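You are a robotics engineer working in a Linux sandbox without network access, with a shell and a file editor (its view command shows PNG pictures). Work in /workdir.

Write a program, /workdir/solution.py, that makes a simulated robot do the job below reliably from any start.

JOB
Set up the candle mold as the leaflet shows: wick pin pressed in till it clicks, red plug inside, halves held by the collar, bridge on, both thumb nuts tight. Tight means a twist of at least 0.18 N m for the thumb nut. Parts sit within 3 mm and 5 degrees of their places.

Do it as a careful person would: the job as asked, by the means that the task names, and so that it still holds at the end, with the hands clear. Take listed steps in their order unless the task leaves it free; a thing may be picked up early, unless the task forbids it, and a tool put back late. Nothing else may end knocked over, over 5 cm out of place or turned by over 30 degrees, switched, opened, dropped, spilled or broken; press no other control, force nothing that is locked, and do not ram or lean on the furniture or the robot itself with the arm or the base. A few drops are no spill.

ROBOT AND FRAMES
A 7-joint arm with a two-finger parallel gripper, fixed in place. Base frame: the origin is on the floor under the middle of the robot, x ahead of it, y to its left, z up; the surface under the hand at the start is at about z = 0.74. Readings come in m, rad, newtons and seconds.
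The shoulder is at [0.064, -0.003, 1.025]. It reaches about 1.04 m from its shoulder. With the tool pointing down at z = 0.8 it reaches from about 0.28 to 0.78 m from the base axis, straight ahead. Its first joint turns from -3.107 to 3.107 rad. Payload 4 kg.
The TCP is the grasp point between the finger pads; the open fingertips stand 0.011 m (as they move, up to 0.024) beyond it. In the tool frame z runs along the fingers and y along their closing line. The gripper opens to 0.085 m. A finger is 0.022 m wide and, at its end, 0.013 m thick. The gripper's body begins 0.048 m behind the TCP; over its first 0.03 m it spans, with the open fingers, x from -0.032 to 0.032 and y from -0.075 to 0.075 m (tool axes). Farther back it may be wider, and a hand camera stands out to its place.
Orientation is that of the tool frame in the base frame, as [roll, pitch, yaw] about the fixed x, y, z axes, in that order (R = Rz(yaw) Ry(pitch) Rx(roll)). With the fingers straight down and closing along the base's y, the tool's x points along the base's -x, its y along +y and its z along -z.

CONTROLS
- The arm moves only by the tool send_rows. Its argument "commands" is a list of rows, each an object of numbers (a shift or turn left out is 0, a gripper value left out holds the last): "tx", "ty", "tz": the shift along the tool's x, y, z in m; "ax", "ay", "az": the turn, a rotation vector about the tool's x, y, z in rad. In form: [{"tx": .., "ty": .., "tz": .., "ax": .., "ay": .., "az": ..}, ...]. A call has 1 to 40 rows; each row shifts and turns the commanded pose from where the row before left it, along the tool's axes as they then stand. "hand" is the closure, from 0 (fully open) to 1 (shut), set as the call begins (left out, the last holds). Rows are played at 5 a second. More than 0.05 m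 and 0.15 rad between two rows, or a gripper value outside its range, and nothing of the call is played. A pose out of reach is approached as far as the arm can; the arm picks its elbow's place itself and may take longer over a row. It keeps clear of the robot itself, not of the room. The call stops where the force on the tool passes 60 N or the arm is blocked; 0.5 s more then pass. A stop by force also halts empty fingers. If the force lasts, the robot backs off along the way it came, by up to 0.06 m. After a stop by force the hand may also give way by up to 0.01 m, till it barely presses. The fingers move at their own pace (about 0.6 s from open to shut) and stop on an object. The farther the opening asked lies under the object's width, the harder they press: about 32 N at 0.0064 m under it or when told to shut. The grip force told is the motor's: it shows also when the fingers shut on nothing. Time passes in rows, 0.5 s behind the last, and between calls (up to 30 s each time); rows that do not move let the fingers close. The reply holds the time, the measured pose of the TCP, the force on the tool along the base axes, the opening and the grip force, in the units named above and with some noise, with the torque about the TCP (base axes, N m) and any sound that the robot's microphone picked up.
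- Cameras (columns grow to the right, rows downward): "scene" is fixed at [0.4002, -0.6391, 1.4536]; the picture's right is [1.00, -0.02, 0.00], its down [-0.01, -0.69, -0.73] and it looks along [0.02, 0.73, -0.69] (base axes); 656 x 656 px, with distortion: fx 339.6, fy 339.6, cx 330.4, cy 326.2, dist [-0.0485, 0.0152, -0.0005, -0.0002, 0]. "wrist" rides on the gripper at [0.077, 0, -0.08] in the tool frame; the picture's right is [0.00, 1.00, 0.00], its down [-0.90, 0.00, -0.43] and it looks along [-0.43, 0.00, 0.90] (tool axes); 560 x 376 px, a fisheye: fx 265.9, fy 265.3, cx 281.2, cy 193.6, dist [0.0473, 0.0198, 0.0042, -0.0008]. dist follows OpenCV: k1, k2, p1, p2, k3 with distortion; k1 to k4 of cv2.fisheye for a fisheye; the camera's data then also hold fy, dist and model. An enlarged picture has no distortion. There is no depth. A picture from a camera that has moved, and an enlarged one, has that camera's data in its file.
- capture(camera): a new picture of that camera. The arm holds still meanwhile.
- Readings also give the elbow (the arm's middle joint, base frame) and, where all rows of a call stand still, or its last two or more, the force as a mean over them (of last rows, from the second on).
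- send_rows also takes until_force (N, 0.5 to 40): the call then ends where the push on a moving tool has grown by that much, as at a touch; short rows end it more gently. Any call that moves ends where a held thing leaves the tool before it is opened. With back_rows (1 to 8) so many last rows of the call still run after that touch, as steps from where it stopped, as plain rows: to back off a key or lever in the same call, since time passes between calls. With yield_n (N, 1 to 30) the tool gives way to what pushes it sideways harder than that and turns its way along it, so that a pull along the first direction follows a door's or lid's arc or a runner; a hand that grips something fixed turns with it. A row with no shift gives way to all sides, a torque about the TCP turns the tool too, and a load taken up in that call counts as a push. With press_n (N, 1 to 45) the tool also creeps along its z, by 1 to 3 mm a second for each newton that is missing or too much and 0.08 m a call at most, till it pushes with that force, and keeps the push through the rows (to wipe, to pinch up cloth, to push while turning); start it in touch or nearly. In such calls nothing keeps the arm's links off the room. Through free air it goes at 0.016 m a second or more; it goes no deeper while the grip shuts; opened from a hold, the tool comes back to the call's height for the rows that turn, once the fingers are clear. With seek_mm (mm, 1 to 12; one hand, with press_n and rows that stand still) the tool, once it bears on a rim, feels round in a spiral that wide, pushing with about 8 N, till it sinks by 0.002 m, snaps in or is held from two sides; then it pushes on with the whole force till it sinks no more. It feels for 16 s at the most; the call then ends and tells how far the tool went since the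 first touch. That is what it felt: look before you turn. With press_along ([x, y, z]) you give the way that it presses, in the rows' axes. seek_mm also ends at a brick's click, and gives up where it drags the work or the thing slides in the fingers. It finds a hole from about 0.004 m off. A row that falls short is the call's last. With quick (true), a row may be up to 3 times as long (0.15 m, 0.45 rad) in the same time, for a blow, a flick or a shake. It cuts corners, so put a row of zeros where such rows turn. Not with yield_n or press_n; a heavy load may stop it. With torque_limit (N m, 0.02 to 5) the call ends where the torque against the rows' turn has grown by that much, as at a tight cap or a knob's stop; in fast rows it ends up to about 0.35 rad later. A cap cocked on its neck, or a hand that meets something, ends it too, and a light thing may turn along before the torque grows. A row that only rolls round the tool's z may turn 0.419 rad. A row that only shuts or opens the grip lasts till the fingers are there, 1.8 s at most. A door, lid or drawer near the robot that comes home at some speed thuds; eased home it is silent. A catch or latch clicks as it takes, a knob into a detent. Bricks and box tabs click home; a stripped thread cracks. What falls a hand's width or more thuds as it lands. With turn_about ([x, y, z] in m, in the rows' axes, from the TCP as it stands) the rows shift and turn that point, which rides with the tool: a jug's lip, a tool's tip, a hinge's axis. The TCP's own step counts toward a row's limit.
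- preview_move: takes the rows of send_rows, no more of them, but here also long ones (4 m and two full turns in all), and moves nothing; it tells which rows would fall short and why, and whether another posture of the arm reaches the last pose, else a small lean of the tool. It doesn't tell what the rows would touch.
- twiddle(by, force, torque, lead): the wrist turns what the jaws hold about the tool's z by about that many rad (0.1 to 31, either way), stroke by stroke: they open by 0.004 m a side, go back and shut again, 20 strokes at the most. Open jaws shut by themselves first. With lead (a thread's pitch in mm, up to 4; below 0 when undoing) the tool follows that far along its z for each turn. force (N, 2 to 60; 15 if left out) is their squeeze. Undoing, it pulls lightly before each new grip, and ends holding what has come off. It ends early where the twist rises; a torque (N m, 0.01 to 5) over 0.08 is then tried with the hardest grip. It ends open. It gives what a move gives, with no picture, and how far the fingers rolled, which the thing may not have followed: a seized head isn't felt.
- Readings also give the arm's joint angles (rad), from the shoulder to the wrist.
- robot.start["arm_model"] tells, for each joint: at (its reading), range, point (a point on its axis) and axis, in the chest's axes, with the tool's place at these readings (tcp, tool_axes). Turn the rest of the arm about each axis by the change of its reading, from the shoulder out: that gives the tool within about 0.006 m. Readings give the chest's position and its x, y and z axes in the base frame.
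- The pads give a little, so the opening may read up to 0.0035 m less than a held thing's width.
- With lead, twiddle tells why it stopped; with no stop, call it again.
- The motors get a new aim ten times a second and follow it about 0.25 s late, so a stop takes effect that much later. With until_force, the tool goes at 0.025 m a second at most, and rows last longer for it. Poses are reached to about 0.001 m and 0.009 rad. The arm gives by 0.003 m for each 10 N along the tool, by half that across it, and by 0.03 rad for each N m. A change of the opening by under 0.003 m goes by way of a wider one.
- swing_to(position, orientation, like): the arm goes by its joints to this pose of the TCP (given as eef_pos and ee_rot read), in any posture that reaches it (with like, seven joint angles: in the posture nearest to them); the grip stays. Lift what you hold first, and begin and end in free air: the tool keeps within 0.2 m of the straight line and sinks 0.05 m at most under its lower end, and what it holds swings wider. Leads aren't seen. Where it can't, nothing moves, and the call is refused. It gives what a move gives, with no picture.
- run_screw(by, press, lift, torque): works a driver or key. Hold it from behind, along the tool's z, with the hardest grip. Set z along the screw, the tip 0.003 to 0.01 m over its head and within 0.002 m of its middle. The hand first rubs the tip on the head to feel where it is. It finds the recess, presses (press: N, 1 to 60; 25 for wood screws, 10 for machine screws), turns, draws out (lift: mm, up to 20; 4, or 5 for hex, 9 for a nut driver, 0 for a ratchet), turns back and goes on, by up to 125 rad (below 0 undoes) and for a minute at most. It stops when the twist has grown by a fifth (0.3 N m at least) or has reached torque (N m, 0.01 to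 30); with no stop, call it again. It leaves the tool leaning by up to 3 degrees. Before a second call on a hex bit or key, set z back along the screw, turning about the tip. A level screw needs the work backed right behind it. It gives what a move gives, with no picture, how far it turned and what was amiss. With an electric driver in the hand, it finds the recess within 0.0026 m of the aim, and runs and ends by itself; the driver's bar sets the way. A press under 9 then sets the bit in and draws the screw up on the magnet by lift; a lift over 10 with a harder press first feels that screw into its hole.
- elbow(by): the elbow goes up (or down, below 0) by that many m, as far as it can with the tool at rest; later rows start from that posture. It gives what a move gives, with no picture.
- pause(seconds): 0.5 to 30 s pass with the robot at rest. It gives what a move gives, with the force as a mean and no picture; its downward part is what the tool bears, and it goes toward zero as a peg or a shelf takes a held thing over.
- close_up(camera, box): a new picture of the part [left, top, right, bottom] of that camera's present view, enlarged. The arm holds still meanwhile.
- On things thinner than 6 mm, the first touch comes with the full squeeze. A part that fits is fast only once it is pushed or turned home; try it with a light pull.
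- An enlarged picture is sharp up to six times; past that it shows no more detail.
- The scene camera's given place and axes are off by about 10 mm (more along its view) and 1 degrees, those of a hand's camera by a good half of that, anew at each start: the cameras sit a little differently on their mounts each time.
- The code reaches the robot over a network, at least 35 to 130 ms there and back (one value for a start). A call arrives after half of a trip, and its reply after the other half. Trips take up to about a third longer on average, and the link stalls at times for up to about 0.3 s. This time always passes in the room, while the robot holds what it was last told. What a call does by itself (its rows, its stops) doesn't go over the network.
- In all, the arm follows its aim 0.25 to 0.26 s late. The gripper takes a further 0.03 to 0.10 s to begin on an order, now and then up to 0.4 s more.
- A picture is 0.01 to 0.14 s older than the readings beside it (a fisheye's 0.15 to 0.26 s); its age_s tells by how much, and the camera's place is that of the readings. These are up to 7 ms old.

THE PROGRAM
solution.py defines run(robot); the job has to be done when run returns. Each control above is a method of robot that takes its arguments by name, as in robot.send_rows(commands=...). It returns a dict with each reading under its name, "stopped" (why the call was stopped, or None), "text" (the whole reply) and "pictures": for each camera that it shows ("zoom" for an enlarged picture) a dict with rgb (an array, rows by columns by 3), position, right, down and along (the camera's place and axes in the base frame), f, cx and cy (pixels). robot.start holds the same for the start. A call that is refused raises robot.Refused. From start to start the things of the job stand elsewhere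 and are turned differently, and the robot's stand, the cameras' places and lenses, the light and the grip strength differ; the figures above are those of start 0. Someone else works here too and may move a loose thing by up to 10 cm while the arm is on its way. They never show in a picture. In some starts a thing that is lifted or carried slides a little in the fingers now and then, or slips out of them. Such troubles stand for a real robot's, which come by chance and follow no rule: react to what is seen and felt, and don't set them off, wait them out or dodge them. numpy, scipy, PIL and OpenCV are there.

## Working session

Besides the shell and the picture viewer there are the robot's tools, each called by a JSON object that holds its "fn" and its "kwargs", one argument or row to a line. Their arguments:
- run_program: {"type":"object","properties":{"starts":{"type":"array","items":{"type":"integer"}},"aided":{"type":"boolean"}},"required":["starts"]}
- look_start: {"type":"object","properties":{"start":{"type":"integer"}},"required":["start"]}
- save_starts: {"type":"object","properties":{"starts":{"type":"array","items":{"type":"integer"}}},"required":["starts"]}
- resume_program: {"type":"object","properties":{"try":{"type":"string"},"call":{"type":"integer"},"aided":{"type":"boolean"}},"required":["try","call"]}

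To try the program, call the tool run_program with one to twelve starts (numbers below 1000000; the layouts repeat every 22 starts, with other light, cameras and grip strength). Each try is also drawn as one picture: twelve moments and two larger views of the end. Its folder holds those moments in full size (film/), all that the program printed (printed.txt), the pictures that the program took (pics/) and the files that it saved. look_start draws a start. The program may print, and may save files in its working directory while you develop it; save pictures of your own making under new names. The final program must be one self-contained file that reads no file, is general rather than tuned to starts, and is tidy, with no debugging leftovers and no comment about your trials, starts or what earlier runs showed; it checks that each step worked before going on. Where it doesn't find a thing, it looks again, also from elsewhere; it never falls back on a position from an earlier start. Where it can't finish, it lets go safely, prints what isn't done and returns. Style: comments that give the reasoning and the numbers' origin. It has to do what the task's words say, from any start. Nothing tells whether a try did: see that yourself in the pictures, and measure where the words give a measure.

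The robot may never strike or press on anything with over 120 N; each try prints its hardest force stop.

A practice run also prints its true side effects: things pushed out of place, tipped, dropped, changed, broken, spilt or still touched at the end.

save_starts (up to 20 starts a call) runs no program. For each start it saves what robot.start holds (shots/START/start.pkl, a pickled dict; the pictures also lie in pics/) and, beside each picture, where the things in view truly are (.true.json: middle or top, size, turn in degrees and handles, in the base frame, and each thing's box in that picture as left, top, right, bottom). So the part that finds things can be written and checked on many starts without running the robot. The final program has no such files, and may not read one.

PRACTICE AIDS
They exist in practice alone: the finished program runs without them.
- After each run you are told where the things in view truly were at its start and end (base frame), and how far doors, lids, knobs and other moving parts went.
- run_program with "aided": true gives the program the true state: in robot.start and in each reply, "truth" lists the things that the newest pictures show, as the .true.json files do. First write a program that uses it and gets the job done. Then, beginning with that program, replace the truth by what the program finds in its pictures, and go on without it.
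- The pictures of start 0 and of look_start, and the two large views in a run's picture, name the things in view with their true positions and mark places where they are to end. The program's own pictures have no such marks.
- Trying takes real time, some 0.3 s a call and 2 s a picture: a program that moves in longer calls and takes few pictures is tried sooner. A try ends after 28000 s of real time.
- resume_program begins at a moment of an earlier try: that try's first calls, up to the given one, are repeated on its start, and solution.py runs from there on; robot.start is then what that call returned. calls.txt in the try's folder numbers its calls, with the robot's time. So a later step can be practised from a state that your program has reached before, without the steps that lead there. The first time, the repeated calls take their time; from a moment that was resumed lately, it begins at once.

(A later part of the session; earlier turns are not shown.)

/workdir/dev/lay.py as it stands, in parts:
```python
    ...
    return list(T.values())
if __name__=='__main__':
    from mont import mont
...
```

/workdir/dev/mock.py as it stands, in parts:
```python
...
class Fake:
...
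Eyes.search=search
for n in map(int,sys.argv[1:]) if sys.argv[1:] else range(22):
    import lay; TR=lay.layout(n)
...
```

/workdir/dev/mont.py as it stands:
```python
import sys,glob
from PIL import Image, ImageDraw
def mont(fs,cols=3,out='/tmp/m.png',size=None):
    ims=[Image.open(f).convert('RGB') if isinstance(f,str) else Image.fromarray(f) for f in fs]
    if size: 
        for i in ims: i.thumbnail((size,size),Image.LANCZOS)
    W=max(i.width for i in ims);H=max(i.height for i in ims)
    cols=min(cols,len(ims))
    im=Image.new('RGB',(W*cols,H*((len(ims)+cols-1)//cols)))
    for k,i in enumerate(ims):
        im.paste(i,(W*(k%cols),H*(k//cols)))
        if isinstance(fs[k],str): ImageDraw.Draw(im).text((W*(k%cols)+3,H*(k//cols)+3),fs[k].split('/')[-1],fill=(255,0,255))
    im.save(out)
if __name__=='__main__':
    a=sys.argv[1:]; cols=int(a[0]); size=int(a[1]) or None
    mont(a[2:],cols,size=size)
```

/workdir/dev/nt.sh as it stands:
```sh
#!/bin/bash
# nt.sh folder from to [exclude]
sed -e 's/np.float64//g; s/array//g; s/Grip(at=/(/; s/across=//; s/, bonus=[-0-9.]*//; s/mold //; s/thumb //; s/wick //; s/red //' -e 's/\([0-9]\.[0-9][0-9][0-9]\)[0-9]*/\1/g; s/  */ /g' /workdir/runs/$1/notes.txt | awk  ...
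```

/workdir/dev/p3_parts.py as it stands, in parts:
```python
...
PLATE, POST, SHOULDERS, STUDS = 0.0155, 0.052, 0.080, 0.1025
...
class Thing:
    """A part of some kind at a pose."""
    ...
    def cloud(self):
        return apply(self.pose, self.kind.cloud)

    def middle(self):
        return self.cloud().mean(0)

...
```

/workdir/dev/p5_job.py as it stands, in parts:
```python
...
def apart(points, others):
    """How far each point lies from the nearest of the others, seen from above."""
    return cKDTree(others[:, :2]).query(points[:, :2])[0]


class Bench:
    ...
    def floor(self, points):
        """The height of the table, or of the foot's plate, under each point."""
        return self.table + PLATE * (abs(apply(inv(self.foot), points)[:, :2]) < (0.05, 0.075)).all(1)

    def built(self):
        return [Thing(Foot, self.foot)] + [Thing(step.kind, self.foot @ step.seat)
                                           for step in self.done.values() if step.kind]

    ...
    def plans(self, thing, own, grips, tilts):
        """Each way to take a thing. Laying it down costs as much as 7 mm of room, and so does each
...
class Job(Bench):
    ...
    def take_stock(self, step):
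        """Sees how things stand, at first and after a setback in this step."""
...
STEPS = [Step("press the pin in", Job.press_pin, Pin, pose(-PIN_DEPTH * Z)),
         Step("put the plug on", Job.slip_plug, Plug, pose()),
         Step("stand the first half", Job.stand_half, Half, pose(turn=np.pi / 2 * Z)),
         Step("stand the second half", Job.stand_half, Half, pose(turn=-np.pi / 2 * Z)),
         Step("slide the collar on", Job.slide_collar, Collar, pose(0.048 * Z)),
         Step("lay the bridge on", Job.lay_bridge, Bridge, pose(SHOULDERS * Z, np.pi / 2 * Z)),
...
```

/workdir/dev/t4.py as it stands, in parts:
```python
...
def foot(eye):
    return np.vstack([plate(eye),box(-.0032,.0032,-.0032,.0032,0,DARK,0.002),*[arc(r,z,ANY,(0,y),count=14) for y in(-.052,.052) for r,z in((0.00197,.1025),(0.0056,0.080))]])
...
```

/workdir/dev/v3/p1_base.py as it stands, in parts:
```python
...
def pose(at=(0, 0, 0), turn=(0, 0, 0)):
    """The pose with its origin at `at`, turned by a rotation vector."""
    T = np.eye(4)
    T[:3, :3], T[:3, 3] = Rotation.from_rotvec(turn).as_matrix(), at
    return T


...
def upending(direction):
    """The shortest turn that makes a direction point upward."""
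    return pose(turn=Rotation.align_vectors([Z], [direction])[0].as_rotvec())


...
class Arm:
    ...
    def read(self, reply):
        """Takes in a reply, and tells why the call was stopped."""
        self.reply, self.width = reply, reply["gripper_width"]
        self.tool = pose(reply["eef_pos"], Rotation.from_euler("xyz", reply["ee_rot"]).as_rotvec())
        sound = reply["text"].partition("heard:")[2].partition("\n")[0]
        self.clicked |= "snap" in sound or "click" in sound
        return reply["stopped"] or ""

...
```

{"fn": "run_program", "kwargs": {
  "starts": [108,109,110,111,112,113,114,115],
  "aided": true
}}

```text
start 108: the program ran to its end; ended at 2362 s after 1020 calls; force stops 0; side effects: none; picture: runs/032_start108/film.png
truly, at the start (base frame, m): mold plug middle [0.446, 0.465, 0.749], turned -51.0 degrees; mold half middle [0.493, 0.377, 0.78], turned 27.0 degrees; mold half middle [0.535, 0.212, 0.78], turned 12.0 degrees; mold collar middle [0.604, 0.13, 0.749], turned -91.0 degrees; wick bridge middle [0.71, 0.124, 0.746], turned 75.0 degrees; wick pin middle [0.709, 0.556, 0.804], turned 180.0 degrees; thumb nut middle [0.587, 0.058, 0.748], turned 129.0 degrees; thumb nut middle [0.53, 0.036, 0.748], turned -63.0 degrees; mold foot middle [0.64, 0.32, 0.799], turned -90.0 degrees; clay wheel bead middle [0.58, -0.085, 0.748], turned -70.0 degrees
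truly, at the end (base frame, m): mold half middle [0.64, 0.309, 0.796], turned -91.0 degrees; mold half middle [0.64, 0.332, 0.796], turned 89.0 degrees; mold collar middle [0.64, 0.321, 0.813], turned -110.0 degrees; wick bridge middle [0.64, 0.32, 0.842], turned 90.0 degrees; wick pin middle [0.64, 0.32, 0.803], turned -170.0 degrees; thumb nut middle [0.591, 0.058, 0.748], turned 133.0 degrees; thumb nut middle [0.606, 0.286, 0.764], turned 11.0 degrees; mold foot middle [0.64, 0.32, 0.799], turned -90.0 degrees; clay wheel bead middle [0.58, -0.085, 0.748], turned -70.0 degrees
stand the first half: the mold half slipped out of the fingers
stand the second half: the mold half slipped out of the fingers
stand the second half: the mold half slipped out of the fingers
stand the second half: the mold half slipped out of the fingers
stand the second half: the mold half slipped out of the fingers
stand the second half: the mold half slipped out of the fingers
start the first nut: the thumb nut slipped out of the fingers
start the first nut: something is in the way
start the first nut: something is in the way
start the first nut: something is in the way
start the first nut: something is in the way
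start the first nut: something is in the way
start the first nut: something is in the way
start the first nut: something is in the way
Not done: start the first nut; tighten the first nut; start the second nut; tighten the second nut; try the first nut again

start 109: the program ran to its end; ended at 1653 s after 582 calls; force stops 0; side effects: none; picture: runs/032_start109/film.png
truly, at the start (base frame, m): mold plug middle [0.504, 0.175, 0.749], turned -28.0 degrees; mold half middle [0.713, 0.283, 0.78], turned 51.0 degrees; mold half middle [0.773, 0.125, 0.78], turned 56.0 degrees; mold collar middle [0.623, -0.017, 0.749], turned -99.0 degrees; wick bridge middle [0.755, -0.13, 0.746], turned -91.0 degrees; wick pin middle [0.709, 0.356, 0.804], turned 180.0 degrees; thumb nut middle [0.542, -0.089, 0.748], turned 73.0 degrees; thumb nut middle [0.492, -0.015, 0.748], turned 55.0 degrees; clay wheel bead middle [0.58, -0.285, 0.748], turned -70.0 degrees; clay ball bead middle [0.58, -0.37, 0.755], turned -70.0 degrees; clay bowl bead middle [0.67, -0.285, 0.751], turned -70.0 degrees; clay barrel bead middle [0.66, -0.37, 0.749], turned -70.0 degrees; clay bird middle [0.735, -0.33, 0.763], turned -90.0 degrees; totem foot middle [0.63, -0.5, 0.761], turned -90.0 degrees
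truly, at the end (base frame, m): mold plug middle [0.305, 0.039, 0.758], turned -4.0 degrees; mold half middle [0.713, 0.283, 0.78], turned 51.0 degrees; mold half middle [0.773, 0.125, 0.78], turned 56.0 degrees; mold collar middle [0.623, -0.017, 0.749], turned -99.0 degrees; wick bridge middle [0.755, -0.13, 0.746], turned -91.0 degrees; wick pin middle [0.64, 0.12, 0.803], turned 151.0 degrees; thumb nut middle [0.542, -0.089, 0.748], turned 73.0 degrees; thumb nut middle [0.492, -0.015, 0.748], turned 55.0 degrees; mold foot middle [0.64, 0.12, 0.799], turned -90.0 degrees
put the plug on: the red plug slipped out of the fingers
put the plug on: no red plug is to be seen
put the plug on: no red plug is to be seen
put the plug on: no red plug is to be seen
put the plug on: no red plug is to be seen
put the plug on: no red plug is to be seen
put the plug on: the arm didn't get there
put the plug on: the arm didn't get there
Not done: put the plug on; stand the first half; stand the second half; slide the collar on; lay the bridge on; start the first nut; tighten the first nut; start the second nut; tighten the second nut; try the first nut again

start 110: the program ran to its end; ended at 1649 s after 724 calls; force stops 0; side effects: none; picture: runs/032_start110/film.png
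truly, at the start (base frame, m): mold plug middle [0.532, 0.199, 0.749], turned 171.0 degrees; mold half middle [0.62, 0.33, 0.78], turned -43.0 degrees; mold half middle [0.497, 0.281, 0.78], turned 31.0 degrees; mold collar middle [0.571, 0.121, 0.749], turned 116.0 degrees; wick bridge middle [0.693, -0.018, 0.746], turned 78.0 degrees; wick pin middle [0.759, 0.406, 0.804], turned 180.0 degrees; thumb nut middle [0.641, -0.162, 0.748], turned -24.0 degrees; thumb nut middle [0.61, -0.051, 0.748], turned -170.0 degrees
truly, at the end (base frame, m): mold plug middle [0.689, 0.17, 0.765], turned 140.0 degrees; mold half middle [0.689, 0.159, 0.796], turned -90.0 degrees; mold half middle [0.689, 0.182, 0.796], turned 91.0 degrees; mold collar middle [0.69, 0.17, 0.813], turned 76.0 degrees; wick bridge middle [0.689, 0.171, 0.842], turned 90.0 degrees; wick pin middle [0.689, 0.17, 0.803], turned -169.0 degrees; thumb nut middle [0.689, 0.118, 0.856], turned -19.0 degrees; thumb nut middle [0.689, 0.222, 0.856], turned 151.0 degrees; mold foot middle [0.689, 0.17, 0.799], turned -90.0 degrees
put the plug on: the red plug slipped out of the fingers
stand the first half: the mold half slipped out of the fingers
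stand the first half: the mold half slipped out of the fingers
stand the second half: the mold half slipped out of the fingers
The mold is set up.

start 111: the program ran to its end; ended at 2272 s after 1043 calls; force stops 0; side effects: none; picture: runs/032_start111/film.png
truly, at the start (base frame, m): mold plug middle [0.542, 0.461, 0.749], turned 135.0 degrees; mold half middle [0.761, 0.403, 0.78], turned -132.0 degrees; mold half middle [0.497, 0.255, 0.78], turned -11.0 degrees; mold collar middle [0.574, 0.155, 0.749], turned -100.0 degrees; wick bridge middle [0.732, 0.043, 0.746], turned -55.0 degrees; wick pin middle [0.709, 0.556, 0.804], turned 180.0 degrees; thumb nut middle [0.583, 0.062, 0.748], turned 91.0 degrees; thumb nut middle [0.641, 0.011, 0.748], turned 124.0 degrees; clay wheel bead middle [0.58, -0.085, 0.748], turned -70.0 degrees; clay bowl bead middle [0.67, -0.085, 0.751], turned -70.0 degrees; clay ball bead middle [0.58, -0.17, 0.755], turned -70.0 degrees; mold foot middle [0.64, 0.32, 0.799], turned -90.0 degrees; clay bird middle [0.735, -0.13, 0.763], turned -90.0 degrees; clay barrel bead middle [0.66, -0.17, 0.749], turned -70.0 degrees
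truly, at the end (base frame, m): mold half middle [0.641, 0.308, 0.796], turned -90.0 degrees; mold half middle [0.64, 0.331, 0.796], turned 90.0 degrees; mold collar middle [0.641, 0.32, 0.813], turned -135.0 degrees; wick bridge middle [0.64, 0.32, 0.842], turned -89.0 degrees; wick pin middle [0.64, 0.32, 0.803], turned -171.0 degrees; thumb nut middle [0.608, 0.292, 0.767], turned 171.0 degrees; thumb nut middle [0.641, 0.011, 0.748], turned 124.0 degrees; mold foot middle [0.64, 0.32, 0.799], turned -90.0 degrees; clay wheel bead middle [0.58, -0.085, 0.748], turned -70.0 degrees
stand the second half: the mold half slipped out of the fingers
stand the second half: the mold half slipped out of the fingers
stand the second half: something is in the way
stand the second half: something is in the way
slide the collar on: the collar slipped out of the fingers
start the first nut: the thumb nut slipped out of the fingers
start the first nut: something is in the way
start the first nut: something is in the way
start the first nut: something is in the way
start the first nut: something is in the way
start the first nut: something is in the way
start the first nut: something is in the way
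start the first nut: something is in the way
Not done: start the first nut; tighten the first nut; start the second nut; tighten the second nut; try the first nut again

start 112: the program ran to its end; ended at 1437 s after 593 calls; force stops 0; side effects: none; picture: runs/032_start112/film.png
truly, at the start (base frame, m): mold plug middle [0.519, 0.32, 0.749], turned 5.0 degrees; mold half middle [0.767, 0.277, 0.78], turned 7.0 degrees; mold half middle [0.496, 0.427, 0.78], turned 174.0 degrees; mold collar middle [0.521, 0.144, 0.749], turned -87.0 degrees; wick bridge middle [0.74, 0.087, 0.746], turned 160.0 degrees; wick pin middle [0.708, 0.456, 0.804], turned -180.0 degrees; thumb nut middle [0.54, 0.003, 0.748], turned -38.0 degrees; thumb nut middle [0.62, -0.027, 0.748], turned -89.0 degrees
truly, at the end (base frame, m): mold plug middle [0.64, 0.22, 0.765], turned -98.0 degrees; mold half middle [0.64, 0.209, 0.796], turned -90.0 degrees; mold half middle [0.64, 0.232, 0.796], turned 90.0 degrees; mold collar middle [0.64, 0.22, 0.813], turned -117.0 degrees; wick bridge middle [0.64, 0.219, 0.842], turned 90.0 degrees; wick pin middle [0.64, 0.22, 0.803], turned 159.0 degrees; thumb nut middle [0.64, 0.168, 0.856], turned -53.0 degrees; thumb nut middle [0.64, 0.272, 0.856], turned -129.0 degrees; mold foot middle [0.64, 0.22, 0.799], turned -90.0 degrees; clay wheel bead middle [0.58, -0.185, 0.748], turned -70.0 degrees
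put the plug on: the red plug slipped out of the fingers
put the plug on: the red plug slipped out of the fingers
put the plug on: the red plug slipped out of the fingers
The mold is set up.

start 113: the program ran to its end; ended at 2044 s after 891 calls; force stops 0; side effects: none; picture: runs/032_start113/film.png
truly, at the start (base frame, m): mold plug middle [0.552, 0.412, 0.749], turned 154.0 degrees; mold half middle [0.494, 0.286, 0.78], turned 32.0 degrees; mold half middle [0.681, 0.083, 0.78], turned -134.0 degrees; mold collar middle [0.554, 0.149, 0.749], turned 159.0 degrees; wick bridge middle [0.77, 0.042, 0.746], turned -87.0 degrees; wick pin middle [0.759, 0.456, 0.804], turned 180.0 degrees; thumb nut middle [0.643, -0.007, 0.748], turned -54.0 degrees; thumb nut middle [0.702, -0.057, 0.748], turned -157.0 degrees; clay wheel bead middle [0.63, -0.185, 0.748], turned -70.0 degrees; mold foot middle [0.69, 0.22, 0.799], turned -90.0 degrees; clay bowl bead middle [0.72, -0.185, 0.751], turned -70.0 degrees; clay ball bead middle [0.63, -0.27, 0.755], turned -70.0 degrees
truly, at the end (base frame, m): mold plug middle [0.69, 0.22, 0.765], turned 127.0 degrees; mold half middle [0.69, 0.209, 0.796], turned -89.0 degrees; mold half middle [0.69, 0.232, 0.796], turned 91.0 degrees; mold collar middle [0.689, 0.221, 0.813], turned 138.0 degrees; wick bridge middle [0.691, 0.219, 0.842], turned -90.0 degrees; wick pin middle [0.69, 0.22, 0.803], turned -179.0 degrees; thumb nut middle [0.69, 0.168, 0.856], turned 155.0 degrees; thumb nut middle [0.69, 0.272, 0.856], turned -171.0 degrees; mold foot middle [0.69, 0.22, 0.799], turned -90.0 degrees
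stand the first half: the mold half slipped out of the fingers
stand the second half: the mold half isn't in its place
slide the collar on: the collar isn't where it was
lay the bridge on: the bridge slipped out of the fingers
start the first nut: the thumb nut slipped out of the fingers
start the second nut: the thumb nut slipped out of the fingers
The mold is set up.

start 114: the program ran to its end; ended at 1626 s after 648 calls; force stops 0; side effects: none; picture: runs/032_start114/film.png
truly, at the start (base frame, m): mold plug middle [0.625, 0.286, 0.749], turned 128.0 degrees; mold half middle [0.861, 0.322, 0.78], turned -104.0 degrees; mold half middle [0.636, 0.146, 0.78], turned 152.0 degrees; mold collar middle [0.562, 0.004, 0.749], turned -15.0 degrees; wick bridge middle [0.763, -0.125, 0.746], turned -1.0 degrees; wick pin middle [0.808, 0.356, 0.804], turned -180.0 degrees; thumb nut middle [0.6, -0.083, 0.748], turned 32.0 degrees; thumb nut middle [0.601, -0.173, 0.748], turned -79.0 degrees; mold foot middle [0.74, 0.12, 0.799], turned -90.0 degrees
truly, at the end (base frame, m): mold plug middle [0.74, 0.121, 0.765], turned 110.0 degrees; mold half middle [0.74, 0.109, 0.796], turned -90.0 degrees; mold half middle [0.74, 0.132, 0.796], turned 90.0 degrees; mold collar middle [0.74, 0.121, 0.813], turned -35.0 degrees; wick bridge middle [0.74, 0.119, 0.842], turned 90.0 degrees; wick pin middle [0.74, 0.12, 0.802], turned -170.0 degrees; thumb nut middle [0.74, 0.172, 0.856], turned -17.0 degrees; thumb nut middle [0.74, 0.068, 0.856], turned -84.0 degrees; mold foot middle [0.74, 0.12, 0.799], turned -90.0 degrees
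stand the second half: the mold half slipped out of the fingers
stand the second half: the mold half slipped out of the fingers
stand the second half: the mold half slipped out of the fingers
lay the bridge on: the bridge slipped out of the fingers
The mold is set up.

start 115: the program ran to its end; ended at 1591 s after 742 calls; force stops 0; side effects: none; picture: runs/032_start115/film.png
truly, at the start (base frame, m): mold plug middle [0.565, 0.315, 0.749], turned 2.0 degrees; mold half middle [0.663, 0.315, 0.78], turned -106.0 degrees; mold half middle [0.549, 0.154, 0.78], turned -177.0 degrees; mold collar middle [0.539, 0.071, 0.749], turned -14.0 degrees; wick bridge middle [0.737, -0.037, 0.746], turned 122.0 degrees; wick pin middle [0.759, 0.406, 0.804], turned 180.0 degrees; thumb nut middle [0.634, -0.074, 0.748], turned 40.0 degrees; thumb nut middle [0.636, -0.135, 0.748], turned 12.0 degrees; clay wheel bead middle [0.63, -0.235, 0.748], turned -70.0 degrees; mold foot middle [0.69, 0.17, 0.799], turned -90.0 degrees; clay bowl bead middle [0.72, -0.235, 0.751], turned -70.0 degrees; clay ball bead middle [0.63, -0.32, 0.755], turned -70.0 degrees; clay barrel bead middle [0.71, -0.32, 0.749], turned -70.0 degrees; clay bird middle [0.785, -0.28, 0.763], turned -90.0 degrees
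truly, at the end (base frame, m): mold half middle [0.69, 0.182, 0.796], turned 90.0 degrees; mold half middle [0.69, 0.159, 0.796], turned -90.0 degrees; mold collar middle [0.69, 0.17, 0.813], turned -44.0 degrees; wick bridge middle [0.69, 0.17, 0.842], turned 91.0 degrees; wick pin middle [0.69, 0.17, 0.803], turned 169.0 degrees; thumb nut middle [0.634, -0.074, 0.748], turned 40.0 degrees; thumb nut middle [0.656, 0.127, 0.764], turned 158.0 degrees; mold foot middle [0.69, 0.17, 0.799], turned -90.0 degrees
stand the first half: the mold half slipped out of the fingers
lay the bridge on: the bridge isn't where it was
start the first nut: the thumb nut slipped out of the fingers
start the first nut: something is in the way
start the first nut: something is in the way
start the first nut: something is in the way
start the first nut: something is in the way
start the first nut: something is in the way
start the first nut: something is in the way
start the first nut: something is in the way
Not done: start the first nut; tighten the first nut; start the second nut; tighten the second nut; try the first nut again
```

```bash
cd /workdir; for s in 108 111 115; do echo == $s; dev/nt.sh 032_start$s 0 3000 "search|views|] step|foot |feel|sits|tip |sight|hold|traces|edged" | grep -E "nut" | cut -c1-150 | head -12; done; cd dev; python3 mont.py 3 400 $(for s in 108 111 115; do ls ../runs/032_start$s/n*_located.jpg | sort -V | tail -1; done)
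```

```text
== 108
[0 t=0] inject [['half', 'set_down', 0, 0.95], ['nut', 'check_foot', 1, 0.99], ['mold half', 'check_foot', 0, 0.79], ['mold half', 'bring', 0, 0.78]]
[627 t=1278] located nut 0.849 0.960 [ 0. -0. 1.] | err [-0.5 -0.2 -0.2] tilt 0.3/0
[637 t=1317] located nut 0.000 -0.550 [-0.99 0.05 0.11] | err [37.6 60.2 5.2] tilt 83.5/0
[648 t=1360] located nut 0.875 0.890 [-0. 0. 1.] | err [ 0.7 0.2 -0.1] tilt 0.1/0
[659 t=1399] located nut 0.868 1.000 [-0. 0. 1.] | err [ 0.4 0.2 -0.2] tilt 0.2/0
[659 t=1399] take nut 0.008 [0.53 0.03 0.74] tilt 0.000 ((0, 0, 0.013), ([0., 1., 0.]), width=0.027) None
[675 t=1438] shut nut 0.028
 ## drop ['nut', 'check_foot', -1, 0.99] at [0.61 0.29 0.9 ]
[680 t=1446] setback start the first nut the nut slipped out of the fingers
[715 t=1506] located nut 0.854 0.970 [-0. 0. 1.] | err [0.4 0.2 0.1] tilt 0.3/0
[725 t=1553] located nut 0.788 0.780 [ 0.03 0.04 -1. ] | err [ 0.3 -0.4 0.6] tilt 177.4/180
[725 t=1553] take nut -0.042 [0.61 0.29 0.77] tilt -0.600 ((0, 0, 0.013), ([0., 1., 0.]), width=0.027) [ 1. -0. -0.]
== 111
[0 t=0] inject [['half', 'present', 3, 0.8], ['nut', 'check_foot', 1, 0.91], ['collar', 'check_foot', 0, 0.91], ['mold half', 'check_foot', 1, 0.63]]
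[675 t=1342] take nut 0.008 [0.58 0.06 0.74] tilt 0.000 ((0, 0, 0.013), ([0., 1., 0.]), width=0.027) None
[688 t=1361] shut nut 0.028
 ## drop ['nut', 'check_foot', -1, 0.91] at [0.61 0.29 0.9 ]
[693 t=1368] setback start the first nut the nut slipped out of the fingers
[728 t=1425] located nut 0.871 1.000 [-0.01 0. 1. ] | err [ 0. -0. -1.] tilt 0.4/0
[738 t=1466] located nut 0.730 0.790 [-0.23 -0.19 -0.96] | err [ 0.3 -0.3 -0.8] tilt 162.8/162
[738 t=1466] take nut -0.049 [0.61 0.29 0.77] tilt 1.000 ((0, 0, 0.013), ([0., 1., 0.]), width=0.027) [-1. -0. 0.]
[741 t=1493] setback start the first nut something is in the way
[777 t=1554] located nut 0.809 0.870 [-0. 0. 1.] | err [ 0.1 0.1 -0.2] tilt 0.1/0
[787 t=1600] located nut 0.733 0.790 [-0.01 -0.3 -0.96] | err [ 0.9 1.4 -0.5] tilt 162.7/162
[787 t=1600] take nut -0.041 [0.61 0.3 0.78] tilt -0.400 ((0, 0, 0.013), ([0., 1., 0.]), width=0.027) [ 1. 0. -0.]
== 115
[0 t=0] inject [['nut', 'present', 2, 0.64], ['thumb nut', 'check_foot', 0, 0.95], ['bridge', 'set_down', 0, 0.52], ['half', 'present', 2, 0.56]]
[370 t=592] take nut 0.008 [ 0.64 -0.14 0.74] tilt 0.000 ((0, 0, 0.013), ([0., 1., 0.]), width=0.027) None
[383 t=611] shut nut 0.028
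 ## drop ['nut', 'present', -1, 0.64] at [0.67 0.13 0.91]
[390 t=620] setback start the first nut the nut slipped out of the fingers
[425 t=677] located nut 0.801 0.860 [0. 0.01 1. ] | err [ 0.1 0.2 -0.7] tilt 0.3/0
[436 t=724] located nut 0.807 0.970 [ 0.03 -0.01 -1. ] | err [-0.4 0.2 0.3] tilt 178.1/180
[436 t=724] take nut -0.041 [0.66 0.13 0.77] tilt -0.600 ((0, 0, 0.013), ([0., 1., 0.]), width=0.027) [ 1. -0. -0.]
[439 t=754] setback start the first nut something is in the way
[474 t=816] located nut 0.791 0.850 [-0. 0.01 1. ] | err [ 0.1 0.3 -0.5] tilt 0.3/0
[485 t=861] located nut 0.799 0.960 [ 0.02 -0.03 -1. ] | err [-0.3 0.4 0. ] tilt 177.7/180
[485 t=861] take nut -0.042 [0.66 0.13 0.77] tilt -0.600 ((0, 0, 0.013), ([0., 1., 0.]), width=0.027) [ 1. 0. -0.]
```

View /tmp/m.png

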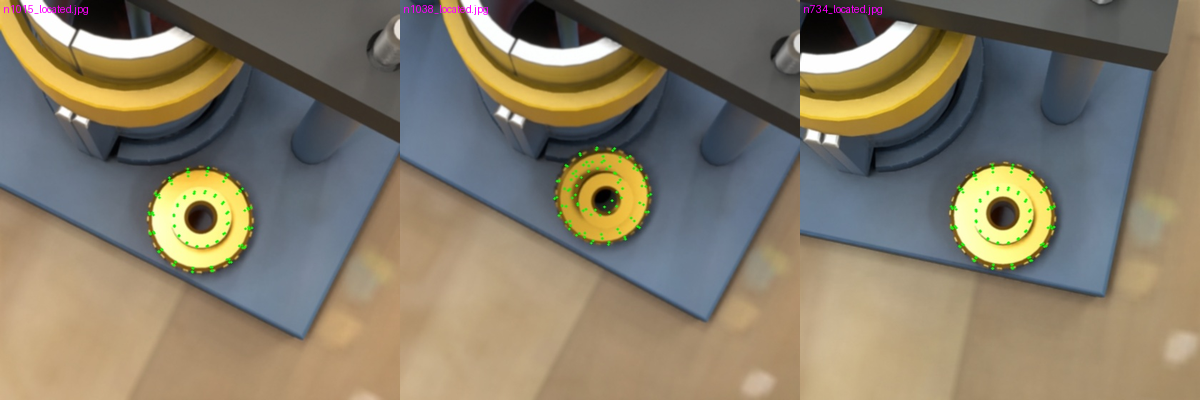

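```bash
cd /workdir/dev; cat > hem.py <<'E'
# best room for a part lying on / beside the plate
src=open('mock.py').read(); exec(src[:src.index('for n in map(int')])
import lay,time
TR=next(t for t in map(lay.layout,range(22)) if any(x['name']=='mold foot' for x in t)); r=Fake(); job=Job(r); job.take_stock(STEPS[0]); job.clutter=np.zeros((0,3))
def table(kind,up,foot,xs,ys):
    job.foot=pose((*foot,job.table+PLATE)); job.done={}
    for st in STEPS:
        if st.kind is kind: break
        job.done[st.name]=st
    tops=job.tops(job.built()); low=tops[tops[:,2]<job.table+PLATE+kind.height]; low=low[low[:,2]>job.table+PLATE+.001]
    for y in ys:
        row=[]
        for x in xs:
            th=Thing(kind,upending(np.array(up,float))); c=th.middle(); at=np.array([foot[0]+x,foot[1]+y,0])
            th.pose=pose((at[0]-c[0],at[1]-c[1],job.floor(at[None])[0]-th.cloud()[:,2].min()))@th.pose
            if apart(th.cloud(),low).min()<.001 or (job.floor(th.cloud())>job.floor(at[None])[0]).any(): row.append('    .'); continue
            job.loose=[th]; p=max(job.plans(th,kind.grips,kind.grips+kind.catches,TILTS),key=lambda p:p.merit)
            row.append('%5.0f'%(p.merit*1e3))
        print('%4.0f'%(y*1e3),*row,flush=True)
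TILTS=np.arange(-3,6)/5
if __name__=='__main__':
    t0=time.time(); xs=[-.066,-.046,-.036,-.026,.026,.036,.046,.066]; print('    ',*['%5.0f'%(x*1e3) for x in xs])
    table(Nut,Z,(.64,.12),xs,[0,-.025,-.035,-.05,-.066]); print(time.time()-t0)
E
timeout 560 python3 hem.py
```

```text
       -66   -46   -36   -26    26    36    46    66
   0    -4    -7     .     .     .     .    -7    -3
 -25   -29    -6     .     .     .     .    -6    -3
 -35   -29    -6   -31   -37   -37   -31    -6    -3
 -50   -29    -5   -29   -33   -31   -29    -5    -3
 -66    -2    -1    -3    -6    -5    -3    -0    -1
119.05139684677124
```

```bash
cd /workdir/dev; ls; wc -l p*.py; cat p1_base.py
```

```text
an1.py
an2.py
ba1.py
ba2.py
build.sh
c1.py
calib.pkl
calls.py
cov.py
data.py
devlog.py
drops.py
e1.py
e10.py
e11.py
e12.py
e2.py
e3.py
e4.py
e5.py
e6.py
e7.py
e8.py
e9.py
ed.py
exp_drop.py
f1.py
f2.py
f3.py
f4.py
far.py
hem.py
last.sh
lay.py
lh1.py
lh2.py
meas.py
mock.py
mock2.py
mock3.py
mont.py
nt.sh
p1_base.py
p2_fit.py
p3_parts.py
p4_eyes.py
p5_job.py
p5_job_v1.py
pics.py
scen.py
scen_inj.py
sum.py
t1.py
t2.py
t3.py
t4.py
t5.py
t6.py
t7.py
tr1.py
v1
v1.py
v2
v2.py
v3
v3.py
v4.py
vis0.py
x0.py
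x005_cam.pkl
x005_eef.pkl
x1.py
   179 p1_base.py
   100 p2_fit.py
   286 p3_parts.py
   274 p4_eyes.py
   748 p5_job.py
   499 p5_job_v1.py
    22 pics.py
  2108 total
"""Sets up the candle mold: pin, plug, two halves, collar, bridge, two thumb nuts."""
from collections import Counter, namedtuple
from itertools import product

import cv2
import numpy as np
from scipy.optimize import least_squares, minimize
from scipy.spatial import ConvexHull, cKDTree
from scipy.spatial.transform import Rotation

X, Y, Z = np.eye(3)
inv, norm = np.linalg.inv, np.linalg.norm


# ---------------------------------------------------------------- poses (4 x 4)

def pose(at=(0, 0, 0), turn=(0, 0, 0)):
    """The pose with its origin at `at`, turned by a rotation vector."""
    T = np.eye(4)
    T[:3, :3], T[:3, 3] = Rotation.from_rotvec(turn).as_matrix(), at
    return T


def placed(T, at):
    """The pose turned like T with its origin at `at`."""
    return pose(at - T[:3, 3]) @ T


def apply(T, points):
    return points @ T[:3, :3].T + T[:3, 3]


def rotvec(T):
    return Rotation.from_matrix(T[:3, :3]).as_rotvec()


def upending(direction):
    """The shortest turn that makes a direction point upward."""
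    return pose(turn=Rotation.align_vectors([Z], [direction])[0].as_rotvec())


def hand(yaw, tilt=0.0):
    """Fingers down with the camera towards `yaw`; a tilt leans their tips that way too."""
    return pose(turn=yaw * Z) @ pose(turn=np.pi * X) @ pose(turn=tilt * Y)


def heading(T):
    """The yaw of a hand pose, read off its closing line, which a tilt leaves alone."""
    return np.arctan2(T[0, 1], -T[1, 1])


def levelled(T):
    return placed(hand(heading(T)), T[:3, 3])


def wrap(angle):
    return (angle + np.pi) % (2 * np.pi) - np.pi


# ---------------------------------------------------------------- the arm

# From the arm model: first axis at shoulder height; upper arm, forearm, wrist to TCP.
SHOULDER, UPPER, FORE, WRIST = np.array([0.06, 0.0, 1.025]), 0.4208, 0.3144, 0.3095
REACH = 0.728           # the stretched arm's 0.735 m, less a slightly bent elbow
OPEN = 0.085


def azimuth(point):
    return np.arctan2(point[1], point[0] - SHOULDER[0])


def posture(T):
    """Shoulder-to-wrist span, bend of the wrist and last joint for a pose, elbow up."""
    wrist = T[:3, 3] - WRIST * T[:3, 2]
    span, az = norm(wrist - SHOULDER), azimuth(wrist)
    elbow = np.arccos(np.clip((span**2 - UPPER**2 - FORE**2) / (2 * UPPER * FORE), -1, 1))
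    rise = np.arcsin((wrist - SHOULDER)[2] / span) - np.arctan2(
        UPPER * np.sin(elbow), FORE + UPPER * np.cos(elbow))
    forearm = np.array([np.cos(rise) * np.cos(az), np.cos(rise) * np.sin(az), np.sin(rise)])
    hinge = np.cross(forearm, T[:3, 2])
    bend = np.arccos(forearm @ T[:3, 2]) * np.sign(hinge @ [-np.sin(az), np.cos(az), 0])
    return span, bend, np.arctan2(hinge @ T[:3, 0], -hinge @ T[:3, 1])


def reachable(T):
    """Within reach, the wrist bent clear of its flip, the joints short of their stops."""
    span, bend, roll = posture(T)
    return 0.27 < span < REACH and 0.3 < bend < 2.0 and abs(roll) < 2.85


def drawn_in(T):
    """T, moved towards the robot as far as it lies out of reach."""
    arm = T[:3, 3] - WRIST * T[:3, 2] - SHOULDER
    over = norm(arm[:2]) - np.sqrt((REACH - 0.002)**2 - arm[2]**2)
    return pose(-max(over, 0) * arm * [1, 1, 0] / norm(arm[:2])) @ T


def fingertip(width):
    """How far the tips stand beyond the TCP: they swing on links 57.5 mm long."""
    return -0.033 + np.sqrt(0.0575**2 - (width / 2 - 0.0057)**2)


class Arm:
    def __init__(self, robot):
        self.robot, self.clicked = robot, False
        self.read(robot.start if "eef_pos" in robot.start else robot.pause(seconds=0.5))

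    def read(self, reply):
        """Takes in a reply, and tells why the call was stopped."""
        self.reply, self.width = reply, reply["gripper_width"]
        self.tool = pose(reply["eef_pos"], Rotation.from_euler("xyz", reply["ee_rot"]).as_rotvec())
        sound = reply["text"].partition("heard:")[2].partition("\n")[0]
        self.clicked |= "snap" in sound or "click" in sound
        return reply["stopped"] or ""

    def go(self, *way, step=0.04, still=0, **options):
        """Straight lines through the poses; `still` rows of rest follow. Tells why it stopped."""
        rows, now = [], self.tool
        for goal in way:
            shift, turn = goal[:3, 3] - now[:3, 3], rotvec(inv(now) @ goal)
            count = int(max(norm(shift) / step, norm(turn) / 0.14)) + 1
            for _ in range(count):
                row = [*(shift / count @ now[:3, :3]), *(turn / count)]
                rows.append(dict(zip(("tx", "ty", "tz", "ax", "ay", "az"), map(float, row))))
                now = now @ pose(row[:3], row[3:])
        rows += [{"tx": 0.0}] * still
        for first in range(0, len(rows), 40):
            if stop := self.read(self.robot.send_rows(commands=rows[first:first + 40], **options)):
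                return stop
        return ""

    def sweep(self, goal):
        """Poses from here to a goal that turn the way which keeps the last joint off its stop."""
        start = self.tool
        wanted = (posture(goal)[2] - self.reply["joint angles"][6]
                  + azimuth(goal[:3, 3]) - azimuth(start[:3, 3]))
        swing = wanted + wrap(heading(goal) - heading(start) - wanted)
        rest = rotvec(inv(start) @ pose(turn=-swing * Z) @ goal)
        shift = goal[:3, 3] - start[:3, 3]
        count = int(max(norm(shift) / 0.04, (abs(swing) + norm(rest)) / 0.135)) + 1
        return [placed(pose(turn=t * swing * Z) @ start @ pose(turn=t * rest),
                       start[:3, 3] + t * shift) for t in np.arange(1, count + 1) / count]

    def grip(self, width):
        self.go(still=3, hand=closure(width))


def closure(width):
    return float(np.clip(1 - width / OPEN, 0, 1))


# ---------------------------------------------------------------- the hand's camera

MOUNT = pose([0.077, 0, -0.0794]) @ pose(turn=np.pi / 2 * Z) @ pose(turn=-0.445 * X)


def looking_at(point, distance, yaw, tilt):
    """The hand pose that shows a point 0.15 rad above the picture's middle, off the fingers."""
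    T = hand(yaw, tilt)
    return placed(T, point - apply(T @ MOUNT, distance * np.array([0, -0.149, 0.989])))


class View:
    """One picture of the hand's camera, with the tool's pose at that moment."""

    def __init__(self, picture, tool):
        self.rgb = cv2.GaussianBlur(picture["rgb"].astype(np.float32), (0, 0), 0.8)
        self.tool, self.fisheye = tool, picture.get("dist")
        self.focal = np.array([picture["f"], picture.get("fy", picture["f"])])
        self.middle = np.array([picture["cx"], picture["cy"]])

    def project(self, points):
        """Pixels of points given in the camera's frame."""
        flat = points[..., :2] / np.maximum(points[..., 2:], 1e-3)
        if self.fisheye is not None:
            r = norm(flat, axis=-1, keepdims=True) + 1e-9
            angle = np.arctan(r)
            flat = flat / r * angle * np.polyval([*self.fisheye[::-1], 1], angle**2)
        return self.middle + self.focal * flat
```

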